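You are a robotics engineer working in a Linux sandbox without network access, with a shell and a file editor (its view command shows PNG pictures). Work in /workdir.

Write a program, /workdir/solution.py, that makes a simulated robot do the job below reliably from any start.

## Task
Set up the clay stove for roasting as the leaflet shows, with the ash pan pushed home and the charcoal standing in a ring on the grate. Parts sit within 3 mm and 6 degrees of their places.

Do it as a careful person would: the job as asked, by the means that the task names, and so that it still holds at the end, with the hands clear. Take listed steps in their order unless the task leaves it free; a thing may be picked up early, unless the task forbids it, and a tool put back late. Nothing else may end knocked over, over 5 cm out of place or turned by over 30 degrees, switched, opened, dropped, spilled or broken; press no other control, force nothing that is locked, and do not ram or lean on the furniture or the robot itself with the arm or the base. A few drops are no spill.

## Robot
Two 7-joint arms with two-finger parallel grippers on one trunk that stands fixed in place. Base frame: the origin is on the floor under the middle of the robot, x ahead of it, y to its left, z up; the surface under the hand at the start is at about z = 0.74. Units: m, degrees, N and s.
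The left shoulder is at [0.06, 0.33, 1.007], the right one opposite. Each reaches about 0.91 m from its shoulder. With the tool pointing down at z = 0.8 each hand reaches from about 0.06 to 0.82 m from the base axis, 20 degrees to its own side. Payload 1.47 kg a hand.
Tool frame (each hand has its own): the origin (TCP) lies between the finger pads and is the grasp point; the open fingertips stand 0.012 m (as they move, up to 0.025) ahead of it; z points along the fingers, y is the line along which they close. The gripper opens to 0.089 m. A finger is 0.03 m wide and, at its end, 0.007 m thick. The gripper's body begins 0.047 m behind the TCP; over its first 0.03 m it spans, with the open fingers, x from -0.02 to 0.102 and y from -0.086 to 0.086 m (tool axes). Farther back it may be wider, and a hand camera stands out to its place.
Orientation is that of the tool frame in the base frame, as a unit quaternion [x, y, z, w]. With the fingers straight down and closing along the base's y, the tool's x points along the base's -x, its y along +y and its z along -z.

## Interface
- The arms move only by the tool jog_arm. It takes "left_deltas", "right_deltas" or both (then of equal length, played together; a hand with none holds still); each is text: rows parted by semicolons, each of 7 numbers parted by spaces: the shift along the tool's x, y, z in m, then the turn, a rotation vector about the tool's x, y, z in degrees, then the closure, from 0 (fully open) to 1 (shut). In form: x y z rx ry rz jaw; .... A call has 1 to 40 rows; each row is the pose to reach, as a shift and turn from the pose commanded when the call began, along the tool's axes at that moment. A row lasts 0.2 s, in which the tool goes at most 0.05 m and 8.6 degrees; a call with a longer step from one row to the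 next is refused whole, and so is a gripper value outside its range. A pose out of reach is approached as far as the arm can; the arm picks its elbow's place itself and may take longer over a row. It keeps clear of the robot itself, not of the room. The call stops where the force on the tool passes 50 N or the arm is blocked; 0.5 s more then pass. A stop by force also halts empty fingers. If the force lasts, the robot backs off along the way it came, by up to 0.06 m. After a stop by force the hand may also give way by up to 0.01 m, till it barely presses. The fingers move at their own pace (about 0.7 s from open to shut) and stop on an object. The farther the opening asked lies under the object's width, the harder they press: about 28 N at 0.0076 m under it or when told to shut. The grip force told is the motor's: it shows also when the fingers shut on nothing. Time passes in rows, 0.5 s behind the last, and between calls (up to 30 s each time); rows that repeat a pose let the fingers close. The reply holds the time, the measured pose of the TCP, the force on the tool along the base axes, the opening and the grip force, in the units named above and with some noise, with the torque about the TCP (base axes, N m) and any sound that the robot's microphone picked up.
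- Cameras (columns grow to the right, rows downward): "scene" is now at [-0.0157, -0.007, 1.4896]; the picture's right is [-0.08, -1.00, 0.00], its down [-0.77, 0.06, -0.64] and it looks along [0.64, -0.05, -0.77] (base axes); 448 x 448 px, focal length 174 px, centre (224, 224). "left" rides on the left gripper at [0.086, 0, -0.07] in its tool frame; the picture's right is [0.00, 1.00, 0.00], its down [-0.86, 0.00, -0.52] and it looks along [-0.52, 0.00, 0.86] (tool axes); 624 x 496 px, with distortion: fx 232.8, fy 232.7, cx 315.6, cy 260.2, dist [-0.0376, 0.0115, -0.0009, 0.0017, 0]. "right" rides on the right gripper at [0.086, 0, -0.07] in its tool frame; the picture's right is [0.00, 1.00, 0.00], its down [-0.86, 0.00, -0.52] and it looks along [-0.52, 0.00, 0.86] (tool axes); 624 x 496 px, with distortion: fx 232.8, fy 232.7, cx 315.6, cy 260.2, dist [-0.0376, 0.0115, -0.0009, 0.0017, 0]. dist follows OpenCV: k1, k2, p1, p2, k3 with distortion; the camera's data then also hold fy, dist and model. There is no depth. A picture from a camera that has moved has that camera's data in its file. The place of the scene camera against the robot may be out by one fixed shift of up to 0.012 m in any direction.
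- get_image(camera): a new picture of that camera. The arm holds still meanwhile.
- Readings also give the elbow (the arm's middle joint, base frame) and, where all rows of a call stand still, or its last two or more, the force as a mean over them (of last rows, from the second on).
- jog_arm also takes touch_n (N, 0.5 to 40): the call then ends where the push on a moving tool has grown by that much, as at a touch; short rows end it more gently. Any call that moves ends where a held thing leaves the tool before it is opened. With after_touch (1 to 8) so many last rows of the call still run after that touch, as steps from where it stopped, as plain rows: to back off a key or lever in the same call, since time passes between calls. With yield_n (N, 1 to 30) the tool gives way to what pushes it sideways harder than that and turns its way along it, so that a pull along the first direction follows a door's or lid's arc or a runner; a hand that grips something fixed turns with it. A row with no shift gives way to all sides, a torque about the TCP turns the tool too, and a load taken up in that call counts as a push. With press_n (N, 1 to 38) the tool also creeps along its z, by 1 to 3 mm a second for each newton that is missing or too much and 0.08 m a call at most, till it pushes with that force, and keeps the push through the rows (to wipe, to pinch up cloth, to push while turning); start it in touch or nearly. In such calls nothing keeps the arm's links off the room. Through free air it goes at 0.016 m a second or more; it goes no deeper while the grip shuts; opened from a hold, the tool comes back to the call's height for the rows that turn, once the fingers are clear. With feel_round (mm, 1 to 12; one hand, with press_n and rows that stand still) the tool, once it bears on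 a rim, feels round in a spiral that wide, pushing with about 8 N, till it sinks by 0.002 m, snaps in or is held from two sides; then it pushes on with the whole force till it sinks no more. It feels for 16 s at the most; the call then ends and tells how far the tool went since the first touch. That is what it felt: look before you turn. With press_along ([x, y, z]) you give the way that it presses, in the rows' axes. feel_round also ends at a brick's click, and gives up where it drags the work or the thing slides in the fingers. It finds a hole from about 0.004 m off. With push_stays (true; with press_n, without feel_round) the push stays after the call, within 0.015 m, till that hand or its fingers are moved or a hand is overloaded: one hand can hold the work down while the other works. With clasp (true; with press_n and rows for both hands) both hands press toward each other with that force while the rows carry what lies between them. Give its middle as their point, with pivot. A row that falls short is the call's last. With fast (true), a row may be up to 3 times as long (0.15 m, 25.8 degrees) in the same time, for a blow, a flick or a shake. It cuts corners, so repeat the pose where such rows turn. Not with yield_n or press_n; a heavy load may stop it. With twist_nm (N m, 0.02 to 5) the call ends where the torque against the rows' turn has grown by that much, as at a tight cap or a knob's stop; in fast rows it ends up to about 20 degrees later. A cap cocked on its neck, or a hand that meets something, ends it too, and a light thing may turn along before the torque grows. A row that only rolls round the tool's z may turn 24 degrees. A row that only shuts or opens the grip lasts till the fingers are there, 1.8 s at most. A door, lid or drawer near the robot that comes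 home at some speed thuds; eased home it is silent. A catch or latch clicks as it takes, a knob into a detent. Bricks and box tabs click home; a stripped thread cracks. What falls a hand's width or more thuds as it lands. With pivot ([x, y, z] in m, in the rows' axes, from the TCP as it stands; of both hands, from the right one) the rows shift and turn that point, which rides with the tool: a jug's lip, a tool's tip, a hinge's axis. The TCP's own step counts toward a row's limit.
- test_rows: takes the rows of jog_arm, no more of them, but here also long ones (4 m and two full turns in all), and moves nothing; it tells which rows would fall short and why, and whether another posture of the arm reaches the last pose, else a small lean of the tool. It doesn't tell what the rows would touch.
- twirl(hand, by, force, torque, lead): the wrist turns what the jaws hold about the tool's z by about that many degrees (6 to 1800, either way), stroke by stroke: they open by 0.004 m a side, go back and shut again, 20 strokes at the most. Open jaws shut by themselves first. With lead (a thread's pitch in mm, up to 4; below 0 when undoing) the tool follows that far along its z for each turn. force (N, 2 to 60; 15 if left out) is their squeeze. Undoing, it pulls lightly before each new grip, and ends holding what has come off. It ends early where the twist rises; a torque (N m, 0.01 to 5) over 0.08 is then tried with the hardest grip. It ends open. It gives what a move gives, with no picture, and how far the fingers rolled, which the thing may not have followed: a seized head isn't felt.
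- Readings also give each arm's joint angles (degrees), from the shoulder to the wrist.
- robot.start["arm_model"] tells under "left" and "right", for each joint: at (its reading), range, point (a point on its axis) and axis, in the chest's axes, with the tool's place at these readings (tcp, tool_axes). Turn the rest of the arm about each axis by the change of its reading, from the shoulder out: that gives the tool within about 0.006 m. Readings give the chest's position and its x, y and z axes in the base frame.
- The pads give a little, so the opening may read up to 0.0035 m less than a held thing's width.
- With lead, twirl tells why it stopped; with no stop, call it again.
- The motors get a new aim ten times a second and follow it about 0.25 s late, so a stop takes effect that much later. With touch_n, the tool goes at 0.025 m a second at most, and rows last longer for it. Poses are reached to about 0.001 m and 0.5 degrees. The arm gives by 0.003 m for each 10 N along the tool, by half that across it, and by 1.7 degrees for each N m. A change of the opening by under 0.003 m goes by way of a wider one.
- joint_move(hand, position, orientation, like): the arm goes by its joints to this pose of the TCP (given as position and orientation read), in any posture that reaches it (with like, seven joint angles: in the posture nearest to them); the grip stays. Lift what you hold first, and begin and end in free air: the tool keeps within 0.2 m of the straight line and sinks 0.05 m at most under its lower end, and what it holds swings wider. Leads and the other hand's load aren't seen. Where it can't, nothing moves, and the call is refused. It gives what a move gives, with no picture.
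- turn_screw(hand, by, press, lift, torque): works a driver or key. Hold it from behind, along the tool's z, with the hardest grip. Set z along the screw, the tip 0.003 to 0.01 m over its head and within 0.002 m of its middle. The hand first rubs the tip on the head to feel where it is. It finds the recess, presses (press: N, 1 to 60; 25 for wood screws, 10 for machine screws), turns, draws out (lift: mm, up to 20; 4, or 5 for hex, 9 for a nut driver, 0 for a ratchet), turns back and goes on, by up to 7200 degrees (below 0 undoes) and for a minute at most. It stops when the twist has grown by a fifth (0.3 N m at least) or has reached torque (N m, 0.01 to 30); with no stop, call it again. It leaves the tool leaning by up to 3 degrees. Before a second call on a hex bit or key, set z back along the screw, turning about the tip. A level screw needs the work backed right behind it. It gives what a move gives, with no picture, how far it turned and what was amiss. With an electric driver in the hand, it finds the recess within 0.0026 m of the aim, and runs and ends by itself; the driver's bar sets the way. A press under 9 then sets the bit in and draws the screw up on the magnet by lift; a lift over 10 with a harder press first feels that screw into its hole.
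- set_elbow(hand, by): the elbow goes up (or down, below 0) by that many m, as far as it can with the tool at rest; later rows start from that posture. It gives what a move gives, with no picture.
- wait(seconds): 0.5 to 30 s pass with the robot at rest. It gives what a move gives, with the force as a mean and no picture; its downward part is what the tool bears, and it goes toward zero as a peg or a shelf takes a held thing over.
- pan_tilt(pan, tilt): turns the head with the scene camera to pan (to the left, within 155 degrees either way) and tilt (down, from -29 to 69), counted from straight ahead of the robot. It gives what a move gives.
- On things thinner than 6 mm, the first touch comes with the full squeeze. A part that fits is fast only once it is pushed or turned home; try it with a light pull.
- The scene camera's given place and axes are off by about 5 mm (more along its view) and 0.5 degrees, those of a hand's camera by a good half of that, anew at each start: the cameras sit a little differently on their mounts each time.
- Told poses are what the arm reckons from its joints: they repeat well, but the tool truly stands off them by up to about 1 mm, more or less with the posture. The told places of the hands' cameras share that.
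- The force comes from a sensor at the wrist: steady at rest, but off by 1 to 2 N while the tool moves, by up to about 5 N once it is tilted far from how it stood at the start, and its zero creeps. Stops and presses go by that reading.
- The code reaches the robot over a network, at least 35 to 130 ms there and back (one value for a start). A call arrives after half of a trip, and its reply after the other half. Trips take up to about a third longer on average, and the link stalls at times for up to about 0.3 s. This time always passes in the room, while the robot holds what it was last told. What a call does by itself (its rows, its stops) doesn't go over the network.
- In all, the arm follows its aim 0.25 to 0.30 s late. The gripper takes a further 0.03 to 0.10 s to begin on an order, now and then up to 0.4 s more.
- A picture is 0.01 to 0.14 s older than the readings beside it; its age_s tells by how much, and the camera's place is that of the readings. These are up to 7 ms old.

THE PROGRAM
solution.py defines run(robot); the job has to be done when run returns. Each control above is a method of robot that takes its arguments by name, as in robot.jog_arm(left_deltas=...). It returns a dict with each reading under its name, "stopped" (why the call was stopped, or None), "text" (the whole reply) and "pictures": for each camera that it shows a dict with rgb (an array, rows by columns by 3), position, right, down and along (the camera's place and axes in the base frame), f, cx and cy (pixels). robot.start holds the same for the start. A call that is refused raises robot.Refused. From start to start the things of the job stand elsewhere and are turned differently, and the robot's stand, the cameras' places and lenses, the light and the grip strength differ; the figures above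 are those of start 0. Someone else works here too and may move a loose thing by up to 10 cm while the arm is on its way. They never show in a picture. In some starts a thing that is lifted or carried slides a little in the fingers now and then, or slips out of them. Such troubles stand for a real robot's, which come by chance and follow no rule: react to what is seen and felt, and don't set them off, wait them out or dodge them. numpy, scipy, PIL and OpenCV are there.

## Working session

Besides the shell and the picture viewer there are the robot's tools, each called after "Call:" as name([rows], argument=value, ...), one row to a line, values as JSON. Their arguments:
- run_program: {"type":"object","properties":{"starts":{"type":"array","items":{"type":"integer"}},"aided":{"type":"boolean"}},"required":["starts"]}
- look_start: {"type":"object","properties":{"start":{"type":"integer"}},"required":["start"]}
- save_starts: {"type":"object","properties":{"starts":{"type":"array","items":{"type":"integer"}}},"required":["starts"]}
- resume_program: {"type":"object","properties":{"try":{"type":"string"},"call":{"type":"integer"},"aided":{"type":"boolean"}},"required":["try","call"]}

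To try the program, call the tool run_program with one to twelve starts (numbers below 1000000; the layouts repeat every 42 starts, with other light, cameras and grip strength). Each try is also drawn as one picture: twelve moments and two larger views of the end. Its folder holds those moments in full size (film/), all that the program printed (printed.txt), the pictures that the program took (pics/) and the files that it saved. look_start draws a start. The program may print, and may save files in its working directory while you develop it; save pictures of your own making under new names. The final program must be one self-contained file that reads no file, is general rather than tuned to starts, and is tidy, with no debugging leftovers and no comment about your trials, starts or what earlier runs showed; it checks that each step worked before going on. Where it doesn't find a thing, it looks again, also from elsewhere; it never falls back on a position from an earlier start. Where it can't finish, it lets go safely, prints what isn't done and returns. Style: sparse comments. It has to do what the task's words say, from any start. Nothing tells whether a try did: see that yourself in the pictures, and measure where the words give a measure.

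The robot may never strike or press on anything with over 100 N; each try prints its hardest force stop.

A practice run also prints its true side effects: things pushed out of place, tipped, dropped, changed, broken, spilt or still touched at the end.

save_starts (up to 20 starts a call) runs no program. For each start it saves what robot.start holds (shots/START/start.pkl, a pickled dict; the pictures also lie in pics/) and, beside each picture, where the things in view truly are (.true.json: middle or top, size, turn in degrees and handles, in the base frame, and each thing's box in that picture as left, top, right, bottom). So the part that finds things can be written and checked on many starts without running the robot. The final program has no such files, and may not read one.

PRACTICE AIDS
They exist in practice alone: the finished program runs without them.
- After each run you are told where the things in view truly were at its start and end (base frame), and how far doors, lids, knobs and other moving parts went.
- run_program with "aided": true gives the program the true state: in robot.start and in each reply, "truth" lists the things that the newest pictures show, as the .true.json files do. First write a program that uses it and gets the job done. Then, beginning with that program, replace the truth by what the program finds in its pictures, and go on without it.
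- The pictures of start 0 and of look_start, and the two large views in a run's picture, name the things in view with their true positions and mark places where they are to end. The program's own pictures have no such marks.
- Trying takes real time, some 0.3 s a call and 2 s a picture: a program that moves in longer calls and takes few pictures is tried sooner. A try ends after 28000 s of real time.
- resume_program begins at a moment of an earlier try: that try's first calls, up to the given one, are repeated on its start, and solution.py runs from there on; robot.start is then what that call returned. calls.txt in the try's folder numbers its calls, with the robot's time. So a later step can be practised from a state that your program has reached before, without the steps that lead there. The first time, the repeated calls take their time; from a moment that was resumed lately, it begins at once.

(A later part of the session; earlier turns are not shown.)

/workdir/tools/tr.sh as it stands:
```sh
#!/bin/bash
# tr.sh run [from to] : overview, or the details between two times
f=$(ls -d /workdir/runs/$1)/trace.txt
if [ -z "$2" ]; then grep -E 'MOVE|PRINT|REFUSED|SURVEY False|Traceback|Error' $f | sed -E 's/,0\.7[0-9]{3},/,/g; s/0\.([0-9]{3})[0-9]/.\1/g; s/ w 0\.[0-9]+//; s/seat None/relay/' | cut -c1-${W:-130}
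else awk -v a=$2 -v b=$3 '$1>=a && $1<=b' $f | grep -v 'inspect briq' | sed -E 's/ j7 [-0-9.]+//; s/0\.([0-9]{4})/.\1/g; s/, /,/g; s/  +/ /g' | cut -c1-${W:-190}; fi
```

Call:
run_program(starts=[125,7,20,60,14,27], aided=true)

```text
start 125: the program ran to its end; ended at 822 s after 372 calls; force stops 0; side effects: none; picture: runs/028_start125/film.png
truly, at the start (base frame, m): clay stove middle [0.614, 0.05, 0.821], turned -93.0 degrees; ash pan middle [0.823, 0.107, 0.753], turned 162.0 degrees; clay grate middle [0.728, 0.379, 0.762], turned -15.0 degrees; charcoal briquette middle [0.634, 0.607, 0.767], turned -156.0 degrees; charcoal briquette middle [0.446, 0.221, 0.767], turned -116.0 degrees; charcoal briquette middle [0.457, -0.038, 0.767], turned -178.0 degrees; charcoal briquette middle [0.6, 0.255, 0.772], turned 148.0 degrees; charcoal briquette middle [0.46, 0.082, 0.767], turned -39.0 degrees; charcoal briquette middle [0.465, 0.373, 0.767], turned 64.0 degrees; pot rest middle [0.691, -0.111, 0.752], turned 95.0 degrees; pot rest middle [0.509, -0.27, 0.757], turned 53.0 degrees; pot rest middle [0.534, -0.124, 0.752], turned -127.0 degrees; round grill middle [0.704, -0.295, 0.759], turned -91.0 degrees
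truly, at the end (base frame, m): clay stove middle [0.422, 0.062, 0.821], turned 3.0 degrees; ash pan middle [0.422, 0.013, 0.767], turned 3.0 degrees; clay grate middle [0.422, 0.063, 0.832], turned -177.0 degrees; charcoal briquette middle [0.444, 0.028, 0.854], turned 124.0 degrees; charcoal briquette middle [0.4, 0.096, 0.854], turned -177.0 degrees; charcoal briquette middle [0.403, 0.026, 0.854], turned -117.0 degrees; charcoal briquette middle [0.463, 0.064, 0.854], turned 123.0 degrees; charcoal briquette middle [0.381, 0.06, 0.854], turned -177.0 degrees; charcoal briquette middle [0.439, 0.099, 0.854], turned 123.0 degrees; pot rest middle [0.347, 0.015, 0.902], turned 159.0 degrees; pot rest middle [0.418, 0.15, 0.902], turned -163.0 degrees; pot rest middle [0.499, 0.022, 0.902], turned 20.0 degrees; round grill middle [0.422, 0.063, 0.928], turned 3.0 degrees
Looking again, as a thing slipped out of the right hand.
The stove is set up.

start 7: the program ran to its end; ended at 554 s after 280 calls; force stops 0; side effects: none; picture: runs/028_start7/film.png
truly, at the start (base frame, m): clay stove middle [0.629, 0.021, 0.821], turned 1.0 degrees; ash pan middle [0.735, 0.227, 0.758], turned -83.0 degrees; clay grate middle [0.738, 0.356, 0.762], turned -83.0 degrees; charcoal briquette middle [0.629, 0.357, 0.772], turned 25.0 degrees; charcoal briquette middle [0.456, -0.007, 0.767], turned 148.0 degrees; charcoal briquette middle [0.556, 0.51, 0.767], turned -150.0 degrees; charcoal briquette middle [0.359, 0.165, 0.767], turned -147.0 degrees; charcoal briquette middle [0.337, 0.264, 0.767], turned 179.0 degrees; charcoal briquette middle [0.398, 0.089, 0.767], turned -86.0 degrees; pot rest middle [0.388, -0.07, 0.752], turned 148.0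 degrees; pot rest middle [0.741, -0.139, 0.752], turned -174.0 degrees; pot rest middle [0.533, -0.159, 0.752], turned 81.0 degrees; round grill middle [0.655, -0.317, 0.759], turned -90.0 degrees; grill tray middle [0.622, -0.325, 0.747], turned -90.0 degrees; charcoal tray middle [0.656, 0.301, 0.747], turned -83.0 degrees
truly, at the end (base frame, m): clay stove middle [0.564, 0.009, 0.821], turned 17.0 degrees; ash pan middle [0.579, -0.039, 0.767], turned 16.0 degrees; clay grate middle [0.565, 0.008, 0.832], turned -104.0 degrees; charcoal briquette middle [0.574, 0.049, 0.854], turned 77.0 degrees; charcoal briquette middle [0.555, -0.031, 0.854], turned 136.0 degrees; charcoal briquette middle [0.595, -0.02, 0.854], turned 137.0 degrees; charcoal briquette middle [0.604, 0.02, 0.854], turned -163.0 degrees; charcoal briquette middle [0.525, -0.002, 0.854], turned 136.0 degrees; charcoal briquette middle [0.535, 0.037, 0.854], turned 16.0 degrees; pot rest middle [0.539, 0.093, 0.902], turned -135.0 degrees; pot rest middle [0.65, -0.011, 0.902], turned -158.0 degrees; pot rest middle [0.504, -0.055, 0.902], turned 149.0 degrees; round grill middle [0.565, 0.01, 0.928], turned 17.0 degrees
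The stove is set up.

start 20: the program ran to its end; ended at 849 s after 413 calls; force stops 0; side effects: none; picture: runs/028_start20/film.png
truly, at the start (base frame, m): clay stove middle [0.699, 0.098, 0.821], turned 77.0 degrees; ash pan middle [0.691, 0.292, 0.758], turned -90.0 degrees; clay grate middle [0.69, 0.422, 0.762], turned 175.0 degrees; charcoal briquette middle [0.504, 0.192, 0.767], turned 138.0 degrees; charcoal briquette middle [0.413, 0.037, 0.767], turned -78.0 degrees; charcoal briquette middle [0.435, 0.199, 0.767], turned 18.0 degrees; charcoal briquette middle [0.401, 0.285, 0.767], turned -137.0 degrees; charcoal briquette middle [0.309, 0.344, 0.767], turned -108.0 degrees; charcoal briquette middle [0.624, 0.54, 0.767], turned 42.0 degrees; pot rest middle [0.348, -0.22, 0.752], turned 39.0 degrees; pot rest middle [0.704, -0.114, 0.752], turned -79.0 degrees; pot rest middle [0.539, -0.469, 0.752], turned 52.0 degrees; round grill middle [0.667, -0.275, 0.759], turned -90.0 degrees; charcoal tray middle [0.622, 0.375, 0.747], turned -90.0 degrees
truly, at the end (base frame, m): clay stove middle [0.554, 0.025, 0.821], turned 27.0 degrees; ash pan middle [0.577, -0.019, 0.767], turned 27.0 degrees; clay grate middle [0.554, 0.025, 0.832], turned -93.0 degrees; charcoal briquette middle [0.556, 0.066, 0.854], turned -33.0 degrees; charcoal briquette middle [0.588, 0.002, 0.854], turned -93.0 degrees; charcoal briquette middle [0.517, 0.006, 0.854], turned -153.0 degrees; charcoal briquette middle [0.519, 0.048, 0.854], turned 147.0 degrees; charcoal briquette middle [0.552, -0.016, 0.854], turned -93.0 degrees; charcoal briquette middle [0.59, 0.044, 0.854], turned 27.0 degrees; pot rest middle [0.514, 0.104, 0.902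], turned 7.0 degrees; pot rest middle [0.507, -0.049, 0.902], turned 31.0 degrees; pot rest middle [0.641, 0.021, 0.902], turned -139.0 degrees; round grill middle [0.555, 0.025, 0.928], turned 28.0 degrees
Looking again, as the briquette is not where it was.
Looking again, as a thing slipped out of the left hand.
The stove is set up.

start 60: the program ran to its end; ended at 724 s after 357 calls; force stops 0; side effects: none; picture: runs/028_start60/film.png
truly, at the start (base frame, m): clay stove middle [0.574, -0.081, 0.821], turned 84.0 degrees; ash pan middle [0.619, 0.184, 0.758], turned -98.0 degrees; clay grate middle [0.733, 0.325, 0.762], turned -177.0 degrees; charcoal briquette middle [0.678, 0.457, 0.767], turned -78.0 degrees; charcoal briquette middle [0.408, 0.004, 0.767], turned -142.0 degrees; charcoal briquette middle [0.811, 0.002, 0.767], turned 64.0 degrees; charcoal briquette middle [0.494, 0.068, 0.767], turned 94.0 degrees; charcoal briquette middle [0.361, 0.135, 0.767], turned 111.0 degrees; charcoal briquette middle [0.721, -0.026, 0.767], turned 160.0 degrees; pot rest middle [0.334, -0.272, 0.752], turned -14.0 degrees; pot rest middle [0.372, -0.09, 0.752], turned -60.0 degrees; pot rest middle [0.454, -0.231, 0.752], turned 9.0 degrees; round grill middle [0.62, -0.391, 0.759], turned 115.0 degrees; charcoal tray middle [0.638, 0.266, 0.747], turned -88.0 degrees; grill tray middle [0.615, -0.409, 0.747], turned -90.0 degrees
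truly, at the end (base frame, m): clay stove middle [0.525, -0.061, 0.821], turned 31.0 degrees; ash pan middle [0.55, -0.103, 0.767], turned 31.0 degrees; charcoal briquette middle [0.526, -0.102, 0.854], turned -30.0 degrees; charcoal briquette middle [0.489, -0.04, 0.854], turned -29.0 degrees; charcoal briquette middle [0.49, -0.083, 0.854], turned -29.0 degrees; charcoal briquette middle [0.56, -0.04, 0.854], turned 91.0 degrees; charcoal briquette middle [0.524, -0.019, 0.854], turned 151.0 degrees; charcoal briquette middle [0.561, -0.081, 0.854], turned 151.0 degrees; pot rest middle [0.48, 0.015, 0.902], turned -45.0 degrees; pot rest middle [0.482, -0.137, 0.902], turned 111.0 degrees; round grill middle [0.526, -0.061, 0.928], turned 31.0 degrees
Looking again, as a thing slipped out of the right hand.
The stove is set up.

start 14: the program ran to its end; ended at 663 s after 314 calls; force stops 0; side effects: none; picture: runs/028_start14/film.png
truly, at the start (base frame, m): clay stove middle [0.569, -0.02, 0.821], turned -54.0 degrees; ash pan middle [0.691, 0.192, 0.758], turned -90.0 degrees; clay grate middle [0.707, 0.339, 0.762], turned -150.0 degrees; charcoal briquette middle [0.319, 0.222, 0.767], turned -38.0 degrees; charcoal briquette middle [0.573, 0.353, 0.772], turned -41.0 degrees; charcoal briquette middle [0.608, 0.462, 0.767], turned 6.0 degrees; charcoal briquette middle [0.496, 0.182, 0.772], turned 68.0 degrees; charcoal briquette middle [0.518, 0.252, 0.772], turned -106.0 degrees; pot rest middle [0.681, -0.508, 0.757], turned -136.0 degrees; pot rest middle [0.403, -0.356, 0.752], turned 109.0 degrees; pot rest middle [0.537, -0.235, 0.757], turned -139.0 degrees; round grill middle [0.644, -0.355, 0.759], turned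 88.0 degrees; grill tray middle [0.622, -0.375, 0.747], turned 0.0 degrees
truly, at the end (base frame, m): clay stove middle [0.569, -0.02, 0.821], turned -54.0 degrees; ash pan middle [0.528, -0.048, 0.767], turned -54.0 degrees; clay grate middle [0.569, -0.019, 0.832], turned 6.0 degrees; charcoal briquette middle [0.552, -0.057, 0.854], turned -54.0 degrees; charcoal briquette middle [0.545, 0.014, 0.854], turned 66.0 degrees; charcoal briquette middle [0.611, -0.015, 0.854], turned -174.0 degrees; charcoal briquette middle [0.528, -0.023, 0.854], turned -54.0 degrees; charcoal briquette middle [0.593, -0.053, 0.854], turned 6.0 degrees; charcoal briquette middle [0.586, 0.017, 0.854], turned -174.0 degrees; pot rest middle [0.578, -0.108, 0.902], turned -77.0 degrees; pot rest middle [0.489, 0.016, 0.902], turned -172.0 degrees; round grill middle [0.569, -0.02, 0.928], turned -54.0 degrees
Looking again, as a thing slipped out of the left hand.
The stove is set up.

start 27: the program ran to its end; ended at 648 s after 324 calls; force stops 0; side effects: none; picture: runs/028_start27/film.png
truly, at the start (base frame, m): clay stove middle [0.615, 0.038, 0.821], turned -92.0 degrees; ash pan middle [0.696, 0.222, 0.758], turned -90.0 degrees; clay grate middle [0.715, 0.35, 0.762], turned -90.0 degrees; charcoal briquette middle [0.366, 0.357, 0.767], turned 175.0 degrees; charcoal briquette middle [0.51, 0.245, 0.772], turned -45.0 degrees; charcoal briquette middle [0.808, -0.011, 0.767], turned 38.0 degrees; charcoal briquette middle [0.654, 0.538, 0.767], turned -127.0 degrees; charcoal briquette middle [0.403, 0.206, 0.767], turned 63.0 degrees; charcoal briquette middle [0.44, 0.538, 0.767], turned 157.0 degrees; pot rest middle [0.336,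 -0.234, 0.752], turned -63.0 degrees; pot rest middle [0.629, -0.157, 0.752], turned 167.0 degrees; pot rest middle [0.434, -0.046, 0.752], turned 96.0 degrees; round grill middle [0.555, -0.361, 0.759], turned 96.0 degrees; charcoal tray middle [0.627, 0.305, 0.747], turned -90.0 degrees
truly, at the end (base frame, m): clay stove middle [0.58, 0.001, 0.821], turned -24.0 degrees; ash pan middle [0.561, -0.045, 0.767], turned -24.0 degrees; clay grate middle [0.581, 0.0, 0.832], turned 36.0 degrees; charcoal briquette middle [0.543, 0.017, 0.854], turned -24.0 degrees; charcoal briquette middle [0.576, 0.041, 0.854], turned -24.0 degrees; charcoal briquette middle [0.547, -0.024, 0.854], turned -24.0 degrees; charcoal briquette middle [0.613, 0.025, 0.854], turned -84.0 degrees; charcoal briquette middle [0.618, -0.016, 0.854], turned 97.0 degrees; charcoal briquette middle [0.585, -0.041, 0.854], turned -144.0 degrees; pot rest middle [0.615, 0.08, 0.902], turned -165.0 degrees; pot rest middle [0.633, -0.07, 0.902], turned -171.0 degrees; pot rest middle [0.493, -0.009, 0.902], turned -85.0 degrees; round grill middle [0.581, 0.001, 0.928], turned 156.0 degrees
Looking again, as the pot rest is not where it was.
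The stove is set up.
```

```bash
cd /workdir && python tools/final.py 028; for s in 125 20 60 14; do echo == $s; grep -E "PRINT|SURVEY|LYING" runs/028_start$s/trace.txt | cut -c1-330; done; cat tools/final.py
```

```text
028_start125 12 pan [-2.6  0.1  0. ] grate 1.0 briq 2.0 rest 1.7 grill 1.0 yaw 1 tilt 180
028_start14 12 pan [-1.4 -0.6  0. ] grate 1.0 briq 1.7 rest 1.0 grill 0.0 yaw 0 tilt 0
028_start20 12 pan [ 0.5 -0.6  0. ] grate 0.0 briq 1.4 rest 1.1 grill 1.0 yaw 1 tilt 0
028_start27 12 pan [ 1.4 -0.8  0. ] grate 1.4 briq 1.7 rest 1.6 grill 1.0 yaw 1 tilt 0
028_start60 12 pan [-0.2  0.1  0. ] grate 0.0 briq 1.5 rest 1.0 grill 1.0 yaw 1 tilt 0
028_start7 12 pan [ 0.3 -1.3  0. ] grate 1.4 briq 1.8 rest 0.8 grill 1.4 yaw 1 tilt 0
== 125
  26.2 SURVEY True stov(0.614,0.051,-93) tray(0.658,-0.294,88) tray(0.699,0.358,92) leaf(0.923,-0.248,-90) ash (0.822,0.106,163) grat(0.728,0.379,45) gril(0.704,-0.294,89) pot (0.507,-0.270,-2) pot (0.689,-0.112,-1) pot (0.533,-0.125,-1) briq(0.457,-0.038,4) briq(0.459,0.082,25) briq(0.466,0.373,4) briq(0.632,0.610,23) briq(0.44
 375.1 PRINT Looking again, as a thing slipped out of the right hand.
 408.9 SURVEY True stov(0.421,0.064,3) tray(0.659,-0.293,88) tray(0.699,0.358,92) leaf(0.923,-0.248,-90) gril(0.703,-0.295,87) pot (0.508,-0.270,2) pot (0.689,-0.112,-2) pot (0.534,-0.125,-4) briqL(0.607,-0.037,133) briq(0.356,-0.219,-0) briq(0.465,0.373,3) briq(0.600,0.255,32) briq(0.634,0.610,24)
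 559.3 MOVE briquette LYING right (0.5691,0.0037,0.7554,133.0) -> (0.6050,-0.0450,0.7400,60.0) seat None pitch 45 w 0.035 cost 7.1 0.1s
 821.8 PRINT The stove is set up.
== 20
  29.9 SURVEY True stov(0.700,0.099,77) tray(0.623,-0.275,90) tray(0.623,0.375,90) leaf(0.878,-0.261,-89) ash (0.692,0.292,-90) grat(0.691,0.422,55) gril(0.669,-0.275,90) pot (0.703,-0.113,-3) pot (0.540,-0.468,-0) pot (0.349,-0.221,1) briq(0.411,0.036,43) briq(0.401,0.286,43) briq(0.625,0.540,44) briq(0.502,0.191,12) briq(0.308
  55.1 PRINT Looking again, as the briquette is not where it was.
  79.5 SURVEY True stov(0.700,0.098,77) tray(0.623,-0.274,90) tray(0.623,0.375,90) leaf(0.877,-0.262,-89) ash (0.692,0.292,-90) grat(0.691,0.422,-5) gril(0.669,-0.274,90) pot (0.703,-0.113,-4) pot (0.540,-0.468,-3) pot (0.348,-0.221,-1) briq(0.433,0.201,17) briq(0.626,0.540,43) briq(0.402,0.286,44) briq(0.502,0.191,20) briq(0.47
 498.2 PRINT Looking again, as a thing slipped out of the left hand.
 527.7 SURVEY True stov(0.554,0.025,27) tray(0.623,-0.274,90) tray(0.623,0.375,90) leaf(0.878,-0.261,-89) gril(0.669,-0.274,90) pot (0.703,-0.113,-2) pot (0.540,-0.468,-3) pot (0.349,-0.221,-1) briq(0.626,0.540,43) briqL(0.353,0.249,42) briq(0.308,0.341,37)
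 567.8 MOVE briquette LYING right (0.3533,0.2490,0.7554,41.6) -> (0.3800,0.2566,0.7400,120.0) seat None pitch 55 w 0.035 cost 4.4 0.2s
 849.3 PRINT The stove is set up.
== 60
  26.6 SURVEY True stov(0.574,-0.082,84) tray(0.615,-0.409,89) tray(0.637,0.267,92) leaf(0.874,-0.348,-90) ash (0.619,0.185,-98) grat(0.733,0.326,63) gril(0.620,-0.390,115) pot (0.372,-0.090,-1) pot (0.334,-0.274,2) pot (0.454,-0.234,-5) briq(0.408,0.004,34) briq(0.494,0.069,32) briq(0.361,0.135,-9) briq(0.721,-0.025,39) briq(0.
 656.6 PRINT Looking again, as a thing slipped out of the right hand.
 686.2 SURVEY True stov(0.525,-0.061,31) tray(0.615,-0.409,89) tray(0.637,0.267,92) leaf(0.874,-0.348,-90) gril(0.621,-0.389,114)
 724.0 PRINT The stove is set up.
== 14
  27.6 SURVEY True stov(0.568,-0.018,-54) tray(0.621,0.277,91) tray(0.621,-0.371,-0) leaf(0.863,-0.331,-88) ash (0.691,0.193,-90) grat(0.706,0.340,30) gril(0.643,-0.354,89) pot (0.679,-0.507,-1) pot (0.536,-0.236,-1) pot (0.401,-0.355,1) briq(0.751,-0.011,-9) briq(0.317,0.222,11) briq(0.517,0.253,26) briq(0.608,0.463,5) briq(0.5
 411.7 PRINT Looking again, as a thing slipped out of the left hand.
 442.2 SURVEY True stov(0.568,-0.018,-54) tray(0.620,-0.371,-0) tray(0.621,0.277,91) leaf(0.861,-0.330,-88) gril(0.643,-0.353,89) pot (0.679,-0.507,-1) pot (0.535,-0.235,-0) pot (0.401,-0.355,0) briqL(0.592,0.468,127)
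 442.2 MOVE briquette LYING left (0.5921,0.4678,0.7554,126.9) -> (0.5800,0.2680,0.7450,0.0) seat None pitch 45 w 0.035 cost 3.6 0.1s
 663.1 PRINT The stove is set up.
import sys,glob,pickle,numpy as np
sys.path.insert(0,'/workdir/tools')
from data import *
m=module()
K={'ash pan':m.PAN,'clay grate':m.GRATE,'charcoal briquette':m.BRIQUETTE,'pot rest':m.REST,'round grill':m.GRILL}
for r in sorted(sum((glob.glob(f'/workdir/runs/{p}*/log.pkl') for p in sys.argv[1:]),[])):
    L=pickle.load(open(r,'rb')); E={}
    for v in L['views'][::-1]:
        T=v['truth'] or []; S=[t for t in T if t['name']=='clay stove']
        if not S: continue
        S=tpose(m,S[0])
        for t in T:
            if t['name'] not in K or 'foot_top_z' not in t: continue
            P=m.inverse(S)@tpose(m,t); k=K[t['name']]
            s=min((s for s in m.SEATS if s.kind is k),key=lambda s:m.apart(s.pose[:3,3],P[:3,3])); d=P[:3,3]-s.pose[:3,3]
            if np.linalg.norm(d)<.015: E.setdefault(m.SEATS.index(s),(d*1000,0 if k is m.REST else m.wrap(m.yaw_of(P)-m.yaw_of(s.pose),k.period),t.get('tilt')))
    def f(idx): return max((np.linalg.norm(E[i][0]) for i in idx if i in E),default=-1)
    print(r.split('/')[-2],len(E),'pan',np.round(E[0][0],1) if 0 in E else None,'grate %.1f briq %.1f rest %.1f grill %.1f'%(f([1]),f(range(2,8)),f(range(8,11)),f([11])),'yaw',max((abs(round(e[1])) for e in E.values()),default=0),'tilt',max((e[2] or 0 for e in E.values()),default=0))
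```

View /workdir/runs/028_start125/film.png

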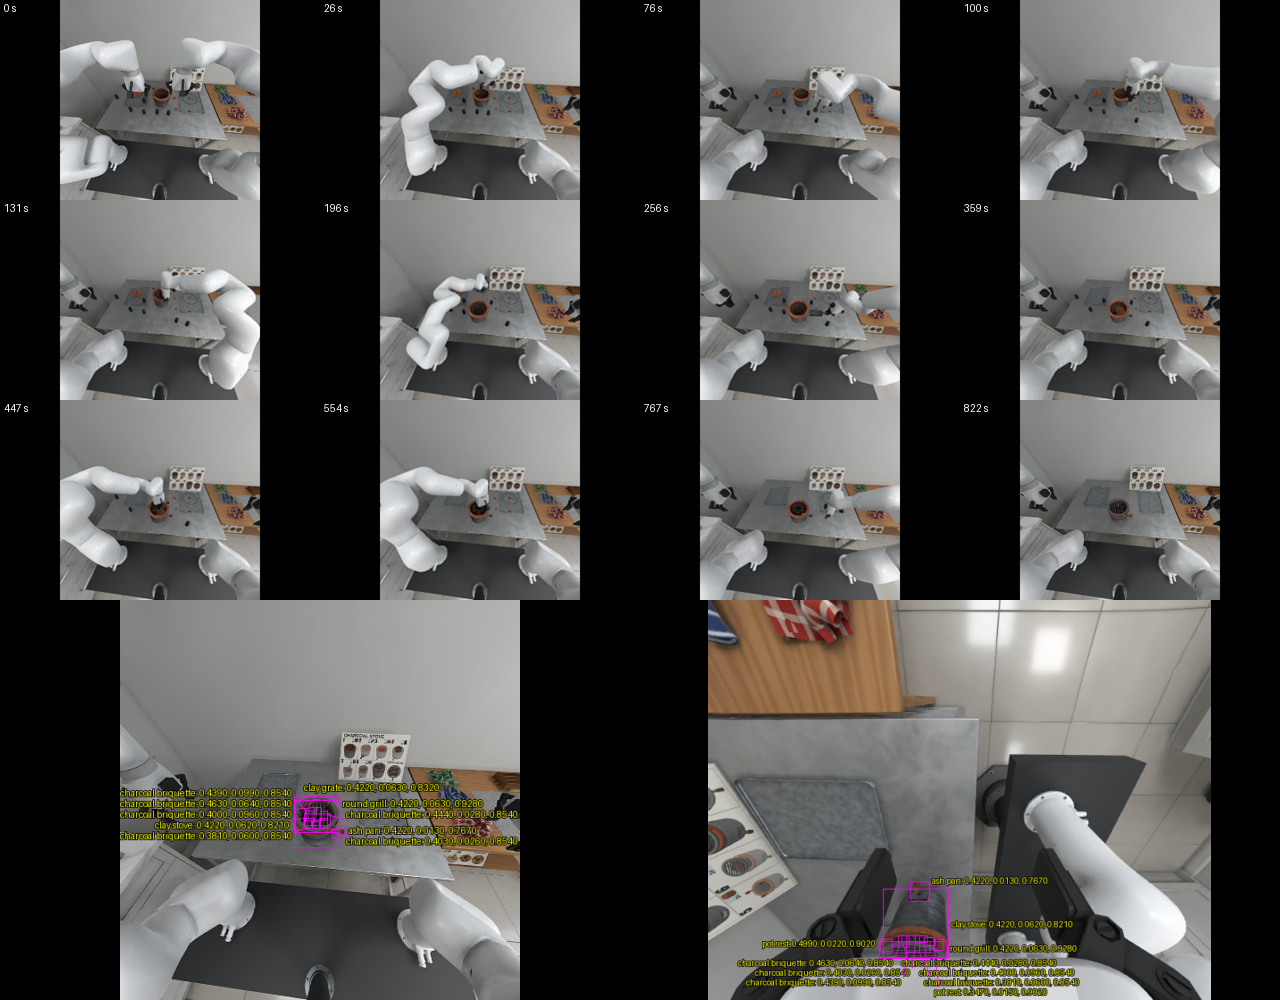

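```bash
cd /workdir && grep -n "ash pan" runs/028_start125/trace.txt | cut -c1-200; bash tools/tr.sh 028_start125 215 300 | cut -c1-220
```

```text
94: 179.1 MOVE ash pan  left (0.8224,0.1057,0.7400,162.6) -> (0.4300,-0.1939,0.7400,0.0) seat None pitch 30 w 0.003 cost 8.8 1.6s
101: 196.5    fit take ash pan (0.8225,0.1060,0.7400,162.0) 0.84 d [-0.0, -0.4, 0.0] -0.6
111: 223.3 MOVE ash pan  right (0.4300,-0.1939,0.7400,0.0) -> (0.4234,0.0122,0.7540,2.7) seat 0 pitch 28 w 0.018 cost 0.2 1.8s
118: 239.9    fit take ash pan (0.4300,-0.1976,0.7400,0.3) 0.86 d [0.0, -3.7, 0.0] 0.3
139: 278.5    fit inspect ash pan (0.4230,0.0132,0.7540,2.8) 0.79 d [-1.0, 0.1, 0.0] -0.0
 215.6 #82 probe l [.4378,-.1064,.8262] w .0028 F [0.2,0.1,-1.3] M [0.05,0.02,0.02] 
 218.4 #83 probe l [.4376,-.1067,.7818] w .0024 F [0.5,-0.1,-0.1] M [-0.01,0.01,0.01] TOUCH
 219.6 #84 probe l [.4378,-.1068,.7816] w .0024 F [0.3,0.0,-0.3] M [0.01,0.0,0.0] TOUCH
 220.6 #85 grip l [.4378,-.1068,.7816] w 0.01 F [0.3,-0.1,-0.2] M [-0.01,0.06,0.01] 
 223.3 #86 slide l [.4216,-.0882,1.0254] w 0.01 F [0.4,0.0,-0.4] M [-0.02,0.08,0.0] 
 223.3 MOVE ash pan right (.4300,-.1939,.7400,0.0) -> (.4234,.0122,.7540,2.7) seat 0 pitch 28 w 0.018 cost 0.2 1.8s
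 229.5 #87 travel l [.2801,.4935,1.0801] w 0.01 F [0.6,0.0,-0.2] M [0.0,0.09,0.0] 
 230.6 #88 grip r [.2798,-0.494,1.08] w 0.034 F [-0.1,0.5,-0.5] M [-0.08,-0.02,0.0] 
 232.2 #89 travel r [.4298,-.2775,1.0252] w 0.034 F [0.9,0.5,-1.4] M [0.03,0.11,0.06] 
 233.3 #90 slide r [.4303,-.2776,.9748] w 0.034 F [1.0,0.3,-1.3] M [0.03,0.12,0.07] 
 239.9 #91 probe r [.4299,-.2782,.8238] w 0.034 F [1.4,0.5,-1.3] M [0.02,0.19,0.1] 
 239.9 view 17 r take
 239.9 fit take ash pan (.4300,-.1976,.7400,0.3) 0.86 d [0.0,-3.7,0.0] 0.3
 242.8 #93 probe r [.4307,-.2815,.7744] w 0.034 F [1.3,0.0,-1.4] M [0.09,0.16,0.1] 
 244.1 #94 grip r [.4306,-.2816,.7744] w 0.018 F [1.3,0.3,-1.3] M [0.07,0.17,0.06] 
 246.7 #95 slide r [.4303,-.2816,1.0255] w 0.018 F [1.2,0.1,-2.3] M [-0.03,0.16,0.08] 
 247.8 #96 travel r [.4343,-.2196,1.025] w 0.018 F [1.0,0.7,-2.2] M [-0.1,0.13,0.07] 
 255.8 #97 probe r [.4338,-0.22,.8407] w 0.018 F [1.5,0.4,-2.6] M [-0.05,0.2,0.11] 
 258.5 #98 probe r [.4342,-.2191,.7913] w 0.018 F [1.2,0.5,-2.4] M [-0.07,0.16,0.08] 
 261.2 #99 probe r [.4322,-0.172,.7909] w 0.018 F [1.1,0.4,-2.4] M [-0.06,0.13,0.07] 
 262.1 #100 slide r [.4323,-0.174,.7883] w 0.018 F [1.1,0.7,-1.7] M [0.01,0.17,0.09] 
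 262.9 #101 slide r [0.432,-.1745,.7912] w 0.018 F [1.3,0.1,-2.6] M [-0.01,0.17,0.08] 
 268.2 #102 probe r [.4279,-.0741,.7907] w 0.018 F [1.3,-0.2,-2.6] M [-0.07,0.14,0.03] TOUCH
 269.1 #103 slide r [.4281,-.0773,.7888] w 0.018 F [1.3,0.4,-2.6] M [-0.06,0.18,0.09] 
 270.0 #104 slide r [0.427,-.0773,.7881] w 0.018 F [1.4,0.2,-2.1] M [-0.01,0.15,0.08] 
 271.1 #105 probe r [.4271,-.0741,.7881] w 0.018 F [1.9,-0.2,-2.1] M [-0.03,0.19,0.06] TOUCH
 272.4 #106 grip r [.4271,-.0741,.7881] w .0252 F [1.3,0.4,-1.7] M [0.07,0.16,0.09] 
 273.2 #107 slide r [.4273,-.0881,.8146] w .0256 F [0.9,0.7,-1.7] M [0.02,0.1,0.06] 
 275.5 #108 slide r [.4279,-.0886,1.025] w .0256 F [1.2,0.4,-1.6] M [0.06,0.16,0.09] 
 276.8 #109 grip r [.4279,-.0886,1.0254] w .0888 F [1.3,0.4,-1.6] M [0.05,0.17,0.08] 
 278.5 #110 travel r [.4125,.0282,1.0251] w .0888 F [-0.6,0.3,-0.4] M [-0.06,-0.1,0.03] 
 278.5 view 18 r inspect
 278.5 fit see_stove stove (.4216,.0621,.7400,2.8) 0.99 d [0.5,0.9,0.0] 0.1
 278.5 fit inspect ash pan (.4230,.0132,.7540,2.8) 0.79 d [-1.0,0.1,0.0] -0.0
 278.5 MOVE grate left (.7282,.3785,.7450,45.2) -> (.4216,.0621,.8150,-117.2) seat 1 pitch 0 w 0.018 cost 0.4 0.2s
 281.6 #112 travel r [.2795,-.4941,1.0804] w .0888 F [0.0,0.3,-0.7] M [-0.05,0.0,0.01] 
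 283.0 #113 grip l [.2801,.4934,1.0798] w .0888 F [0.3,-0.2,-0.2] M [0.02,0.05,0.01] 
 285.9 #114 travel l [0.409,.0148,1.0253] w .0888 F [0.0,0.1,-0.1] M [-0.02,-0.01,-0.01] 
 285.9 view 19 l carry
 285.9 fit see_stove stove (.4212,.0635,.7400,2.9) 1.00 d [-0.3,1.5,0.0] 0.1
 287.3 #116 grip l [.4091,.0152,1.0252] w .0336 F [0.2,-0.2,-0.1] M [0.03,0.02,0.01] 
 293.0 #117 travel l [.7038,0.377,1.0252] w .0336 F [0.3,0.1,-0.2] M [-0.01,0.04,0.01] 
 294.2 #118 slide l [.7225,.3778,.9778] w .0336 F [0.4,0.2,-0.3] M [-0.04,0.05,0.01] 
```

```bash
cd /workdir && python tools/final.py 02 | cut -c1-120; bash tools/tr.sh 028_start125 340 380 | cut -c1-220
```

```text
020_start10 12 pan [ 0.1 -1.4  0. ] grate 1.0 briq 1.6 rest 1.9 grill 1.4 yaw 1 tilt 180
021_start17 0 pan None grate -1.0 briq -1.0 rest -1.0 grill -1.0 yaw 0 tilt 0
021_start19 12 pan [1.4 0.2 0. ] grate 1.0 briq 1.9 rest 1.4 grill 1.4 yaw 0 tilt 0
021_start20 12 pan [ 0.4 -0.8  0. ] grate 0.0 briq 1.7 rest 1.4 grill 1.0 yaw 1 tilt 180
021_start21 12 pan [ 0.3 -0.4  0. ] grate 0.0 briq 1.3 rest 1.7 grill 1.4 yaw 1 tilt 0
021_start22 12 pan [1.6 0.  0. ] grate 1.0 briq 1.8 rest 1.6 grill 1.0 yaw 1 tilt 0
021_start23 12 pan [ 0.6 -1.   0. ] grate 0.0 briq 1.5 rest 1.3 grill 1.0 yaw 0 tilt 0
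021_start25 12 pan [ 0.1 -0.5  0. ] grate 1.4 briq 1.7 rest 1.1 grill 1.4 yaw 1 tilt 0
021_start27 12 pan [ 0.2 -0.6  0. ] grate 1.0 briq 1.8 rest 0.7 grill 1.0 yaw 0 tilt 0
021_start28 12 pan [ 0.8 -0.2  0. ] grate 1.4 briq 1.9 rest 1.1 grill 1.4 yaw 1 tilt 0
021_start29 12 pan [-0.2 -0.6  0. ] grate 0.0 briq 1.9 rest 1.0 grill 0.0 yaw 1 tilt 0
021_start60 12 pan [ 0.2 -0.6  0. ] grate 1.0 briq 1.5 rest 1.3 grill 2.2 yaw 1 tilt 180
021_start7 12 pan [-0.4 -0.   0. ] grate 1.4 briq 1.7 rest 1.7 grill 1.0 yaw 3 tilt 180
022_start13 12 pan [-0.8 -0.5  0. ] grate 1.4 briq 1.9 rest 0.9 grill 1.0 yaw 1 tilt 0
022_start17 12 pan [-0.7 -0.7  0. ] grate 0.0 briq 1.8 rest 1.4 grill 1.4 yaw 0 tilt 0
022_start24 12 pan [-0.5 -1.2  0. ] grate 1.0 briq 1.3 rest 1.5 grill 1.4 yaw 1 tilt 0
022_start30 12 pan [-0.7 -0.6  0. ] grate 1.0 briq 1.8 rest 1.4 grill 0.0 yaw 1 tilt 0
022_start31 12 pan [ 1.4 -1.2  0. ] grate 0.0 briq 2.2 rest 1.2 grill 2.0 yaw 1 tilt 0
022_start33 12 pan [-0.1 -1.   0. ] grate 1.0 briq 1.7 rest 1.0 grill 0.0 yaw 0 tilt 0
022_start35 12 pan [-0.7 -1.   0. ] grate 0.0 briq 1.6 rest 1.1 grill 1.0 yaw 1 tilt 0
022_start36 12 pan [ 3.2 -0.5  0. ] grate 0.0 briq 1.9 rest 1.5 grill 1.0 yaw 1 tilt 0
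022_start38 12 pan [0. 0. 0.] grate 0.0 briq 1.9 rest 1.4 grill 0.0 yaw 1 tilt 0
022_start39 12 pan [ 0.1 -0.3  0. ] grate 0.0 briq 1.3 rest 0.9 grill 0.0 yaw 1 tilt 0
022_start52 12 pan [-1.  -0.5  0. ] grate 1.0 briq 1.7 rest 1.3 grill 1.0 yaw 1 tilt 0
022_start59 12 pan [-0.2 -0.4  0. ] grate 0.0 briq 1.8 rest 1.3 grill 1.0 yaw 1 tilt 0
025_start2 12 pan [0. 0. 0.] grate 1.0 briq 2.3 rest 1.8 grill 1.0 yaw 5 tilt 0
025_start24 12 pan [ 0.3 -0.2  0. ] grate 1.4 briq 1.2 rest 0.7 grill 1.0 yaw 6 tilt 0
025_start27 8 pan [ 0.7 -0.7  0. ] grate 1.4 briq 3.2 rest -1.0 grill -1.0 yaw 1 tilt 0
025_start32 10 pan [-1.4 -0.   0. ] grate 1.4 briq 1.4 rest 1.7 grill -1.0 yaw 4 tilt 0
025_start41 12 pan [-1.2 -1.1  0. ] grate 1.0 briq 2.2 rest 1.3 grill 1.0 yaw 2 tilt 0
025_start8 12 pan [-1.6 -0.7  0. ] grate 1.0 briq 2.7 rest 0.7 grill 2.0 yaw 1 tilt 0
026_start14 10 pan [-0.8 -0.2  0. ] grate 1.0 briq 2.6 rest 0.4 grill -1.0 yaw 7 tilt 0
026_start2 12 pan [ 0.7 -0.   0. ] grate 0.0 briq 1.5 rest 1.1 grill 1.0 yaw 1 tilt 0
026_start24 12 pan [ 0.3 -0.2  0. ] grate 1.0 briq 1.9 rest 1.3 grill 1.4 yaw 2 tilt 0
026_start27 12 pan [0.7 0.1 0. ] grate 1.0 briq 2.2 rest 1.0 grill 1.4 yaw 6 tilt 0
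026_start32 12 pan [-0.5 -1.   0. ] grate 1.0 briq 1.5 rest 1.1 grill 1.4 yaw 2 tilt 0
026_start36 12 pan [ 1.1 -0.   0. ] grate 1.0 briq 2.3 rest 1.0 grill 1.0 yaw 2 tilt 0
027_start103 12 pan [ 0.5 -1.   0. ] grate 0.0 briq 1.6 rest 1.4 grill 1.0 yaw 0 tilt 0
027_start105 12 pan [ 0.  -0.7  0. ] grate 1.0 briq 1.4 rest 1.6 grill 1.0 yaw 1 tilt 0
027_start111 12 pan [ 2.  -0.3  0. ] grate 1.0 briq 1.5 rest 1.2 grill 0.0 yaw 1 tilt 0
027_start125 12 pan [-1.5 -1.   0. ] grate 1.0 briq 2.1 rest 1.5 grill 1.0 yaw 1 tilt 180
027_start2 12 pan [-0.1 -0.5  0. ] grate 1.4 briq 1.9 rest 1.2 grill 2.0 yaw 1 tilt 0
027_start30 12 pan [-1.1 -0.   0. ] grate 1.4 briq 1.4 rest 1.7 grill 1.4 yaw 1 tilt 0
027_start36 12 pan [ 1.1 -0.   0. ] grate 0.0 briq 2.2 rest 1.9 grill 1.0 yaw 1 tilt 0
027_start37 10 pan [-0.3 -1.3  0. ] grate 1.0 briq 1.5 rest 1.1 grill -1.0 yaw 1 tilt 0
027_start94 12 pan [ 0.1 -1.4  0. ] grate 1.0 briq 1.7 rest 1.6 grill 1.0 yaw 1 tilt 0
027_start98 12 pan [-0.9 -0.7  0. ] grate 1.0 briq 2.0 rest 1.0 grill 1.0 yaw 1 tilt 0
028_start125 12 pan [-2.6  0.1  0. ] grate 1.0 briq 2.0 rest 1.7 grill 1.0 yaw 1 tilt 180
028_start14 12 pan [-1.4 -0.6  0. ] grate 1.0 briq 1.7 rest 1.0 grill 0.0 yaw 0 tilt 0
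028_start20 12 pan [ 0.5 -0.6  0. ] grate 0.0 briq 1.4 rest 1.1 grill 1.0 yaw 1 tilt 0
028_start27 12 pan [ 1.4 -0.8  0. ] grate 1.4 briq 1.7 rest 1.6 grill 1.0 yaw 1 tilt 0
028_start60 12 pan [-0.2  0.1  0. ] grate 0.0 briq 1.5 rest 1.0 grill 1.0 yaw 1 tilt 0
028_start7 12 pan [ 0.3 -1.3  0. ] grate 1.4 briq 1.8 rest 0.8 grill 1.4 yaw 1 tilt 0
 340.8 #140 grip l [.4493,.2236,.8045] w .0312 F [0.3,0.0,0.1] M [-0.04,0.03,0.01] 
 343.1 #141 slide l [.4489,.2239,1.0253] w .0312 F [0.4,-0.2,-1.0] M [0.01,0.08,-0.01] 
 344.8 #142 travel l [.4026,.0949,1.0246] w .0312 F [0.3,-0.1,-0.9] M [0.01,0.05,0.02] 
 345.9 #143 slide l [.4026,.0957,0.982] w .0312 F [0.0,0.1,-0.8] M [-0.03,-0.01,0.03] 
 345.9 view 24 l set_down
 345.9 fit in_hand [0.3,0.5,0.3] 0.0
 345.9 fit see_stove stove (.4220,.0625,.7400,2.8) 0.98 d [0.9,-0.8,0.0] -0.1
 350.7 #145 probe l [.4034,.0942,.8915] w .0312 F [0.4,-0.5,0.1] M [0.05,0.02,0.01] TOUCH
 351.8 #146 grip l [.4033,.0942,.8914] w .0384 F [0.3,-0.2,-0.1] M [0.03,0.05,0.01] 
 353.6 #147 slide l [.4031,.0947,1.0247] w .0384 F [0.5,0.0,-0.2] M [-0.01,0.07,0.02] 
 354.9 #148 grip l [.4032,.0947,1.025] w .0888 F [0.3,-0.1,-0.3] M [-0.01,0.05,0.01] 
 356.6 #149 travel l [.3798,.0863,1.0255] w .0888 F [0.4,-0.1,-0.3] M [0.03,0.04,0.0] 
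 356.6 view 25 l inspect
 356.6 fit see_stove stove (.4216,.0623,.7400,2.9) 1.00 d [-0.3,-0.3,0.0] 0.1
 356.6 MOVE briquette right (.6050,-.0689,.7400,0.0) -> (.4439,.0278,.8280,-177.1) seat 7 pitch 0 w 0.031 cost 0.9 0.2s
 359.3 #151 travel l [.2792,.4939,1.0801] w .0888 F [-0.1,0.0,-0.4] M [0.01,-0.02,0.01] 
 360.5 #152 grip r [.2798,-0.494,1.0803] w .0472 F [0.1,0.4,-0.8] M [-0.05,0.02,-0.01] 
 362.8 #153 travel r [.6053,-.0683,1.0251] w .0472 F [0.1,0.4,-0.5] M [-0.07,0.03,-0.02] 
 364.0 #154 slide r [.6049,-.0689,.9682] w .0472 F [0.3,-0.1,-0.1] M [0.0,0.05,-0.01] 
 369.3 #155 probe r [.6047,-.0689,.8514] w .0472 F [0.2,0.4,-0.3] M [-0.06,0.04,0.0] 
 369.3 view 26 r take
 369.3 fit take briquette (.6046,-.0690,.7400,0.0) 1.00 d [-0.4,-0.1,0.0] 0.0
 369.3 fit take briquette (.6036,-.0691,.7400,14.9) 0.70 d [-1.4,0.3,0.0] -5.1
 369.3 fit take briquette (.6054,-.0690,.7400,-14.1) 0.72 d [0.4,0.0,0.0] 5.9
 372.1 #157 probe r [.6047,-.0688,.8015] w .0472 F [0.3,0.5,-0.5] M [-0.07,0.06,-0.01] 
 373.2 #158 grip r [.6046,-.0688,.8015] w .0312 F [0.4,0.4,-0.5] M [-0.06,0.06,0.0] 
 375.1 #159 slide r [.6052,-.0693,.9479] w 0.0 F [-0.4,1.0,-0.8] M [-0.15,-0.06,0.0] stopped in row 7 (right hand): the held thing left the tool; the commanded pose is now the measured one
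 375.1 PRINT Looking again,as a thing slipped out of the right hand.
 376.2 #160 grip r [0.605,-.0689,.9483] w 0.016 F [0.4,0.3,-0.4] M [-0.05,0.07,0.0] 
 377.4 #161 slide r [.6049,-.0691,1.0248] w 0.016 F [0.3,0.7,-0.9] M [-0.1,0.05,-0.01] 
```

```bash
cd /workdir && grep -l Traceback runs/*/trace.txt runs/*/printed.txt 2>/dev/null; ls -d runs/*start37 runs/*start79 runs/*_37* 2>/dev/null; ls runs | grep -v _start | head; ls dev tools; grep -E "PRINT|MOVE pot" runs/027_start37/trace.txt | cut -c1-200
```

```text
runs/018_start79/trace.txt
runs/023_start33/printed.txt
runs/015_start37
runs/016_start79
runs/017_start79
runs/018_start79
runs/019_start79
runs/027_start37
dev:
base.py
base2.py
base3.py
e1.py
e2.py
e3.py
e4.py
e5.py
e6.py
e7.py
exp_head.py
exp_wedge.py
exp_wedge2.py
inject.py
kin.py
layouts.pkl
leaf.pkl
mounts.pkl
rec.py
resume.py

tools:
build.sh
cam.py
data.py
final.py
flip.py
leaf.py
mock.py
mockall.sh
ref.py
show.py
showl.py
showp.py
slips.py
stats.py
surveys.py
tr.sh
truth.py
  89.7 PRINT Looking again, as the briquette is not where it was.
 472.9 MOVE pot rest  right (0.4813,-0.1707,0.7400,2.4) -> (0.4940,-0.0260,0.8900,-177.2) seat 9 pitch 0 w 0.024 cost 0.1 0.4s
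 509.7 MOVE pot rest  right (0.5661,-0.3629,0.7450,-0.2) -> (0.6396,-0.0736,0.8900,-157.1) seat 10 pitch 0 w 0.024 cost 0.1 0.2s
 546.0 MOVE pot rest  right (0.4945,-0.4125,0.7450,1.3) -> (0.4300,-0.3779,0.7400,0.0) seat None pitch 0 w 0.024 cost 1.1 0.2s
 564.1 PRINT Looking again, as the pot rest is stuck fast.
 598.5 MOVE pot rest  right (0.4956,-0.4140,0.7450,1.7) -> (0.4300,-0.3782,0.7400,0.0) seat None pitch 0 w 0.024 cost 1.3 0.3s
 620.6 PRINT Looking again, as the pot rest is stuck fast.
 688.3 PRINT Not in place: 1 pot rest, 1 grill
```

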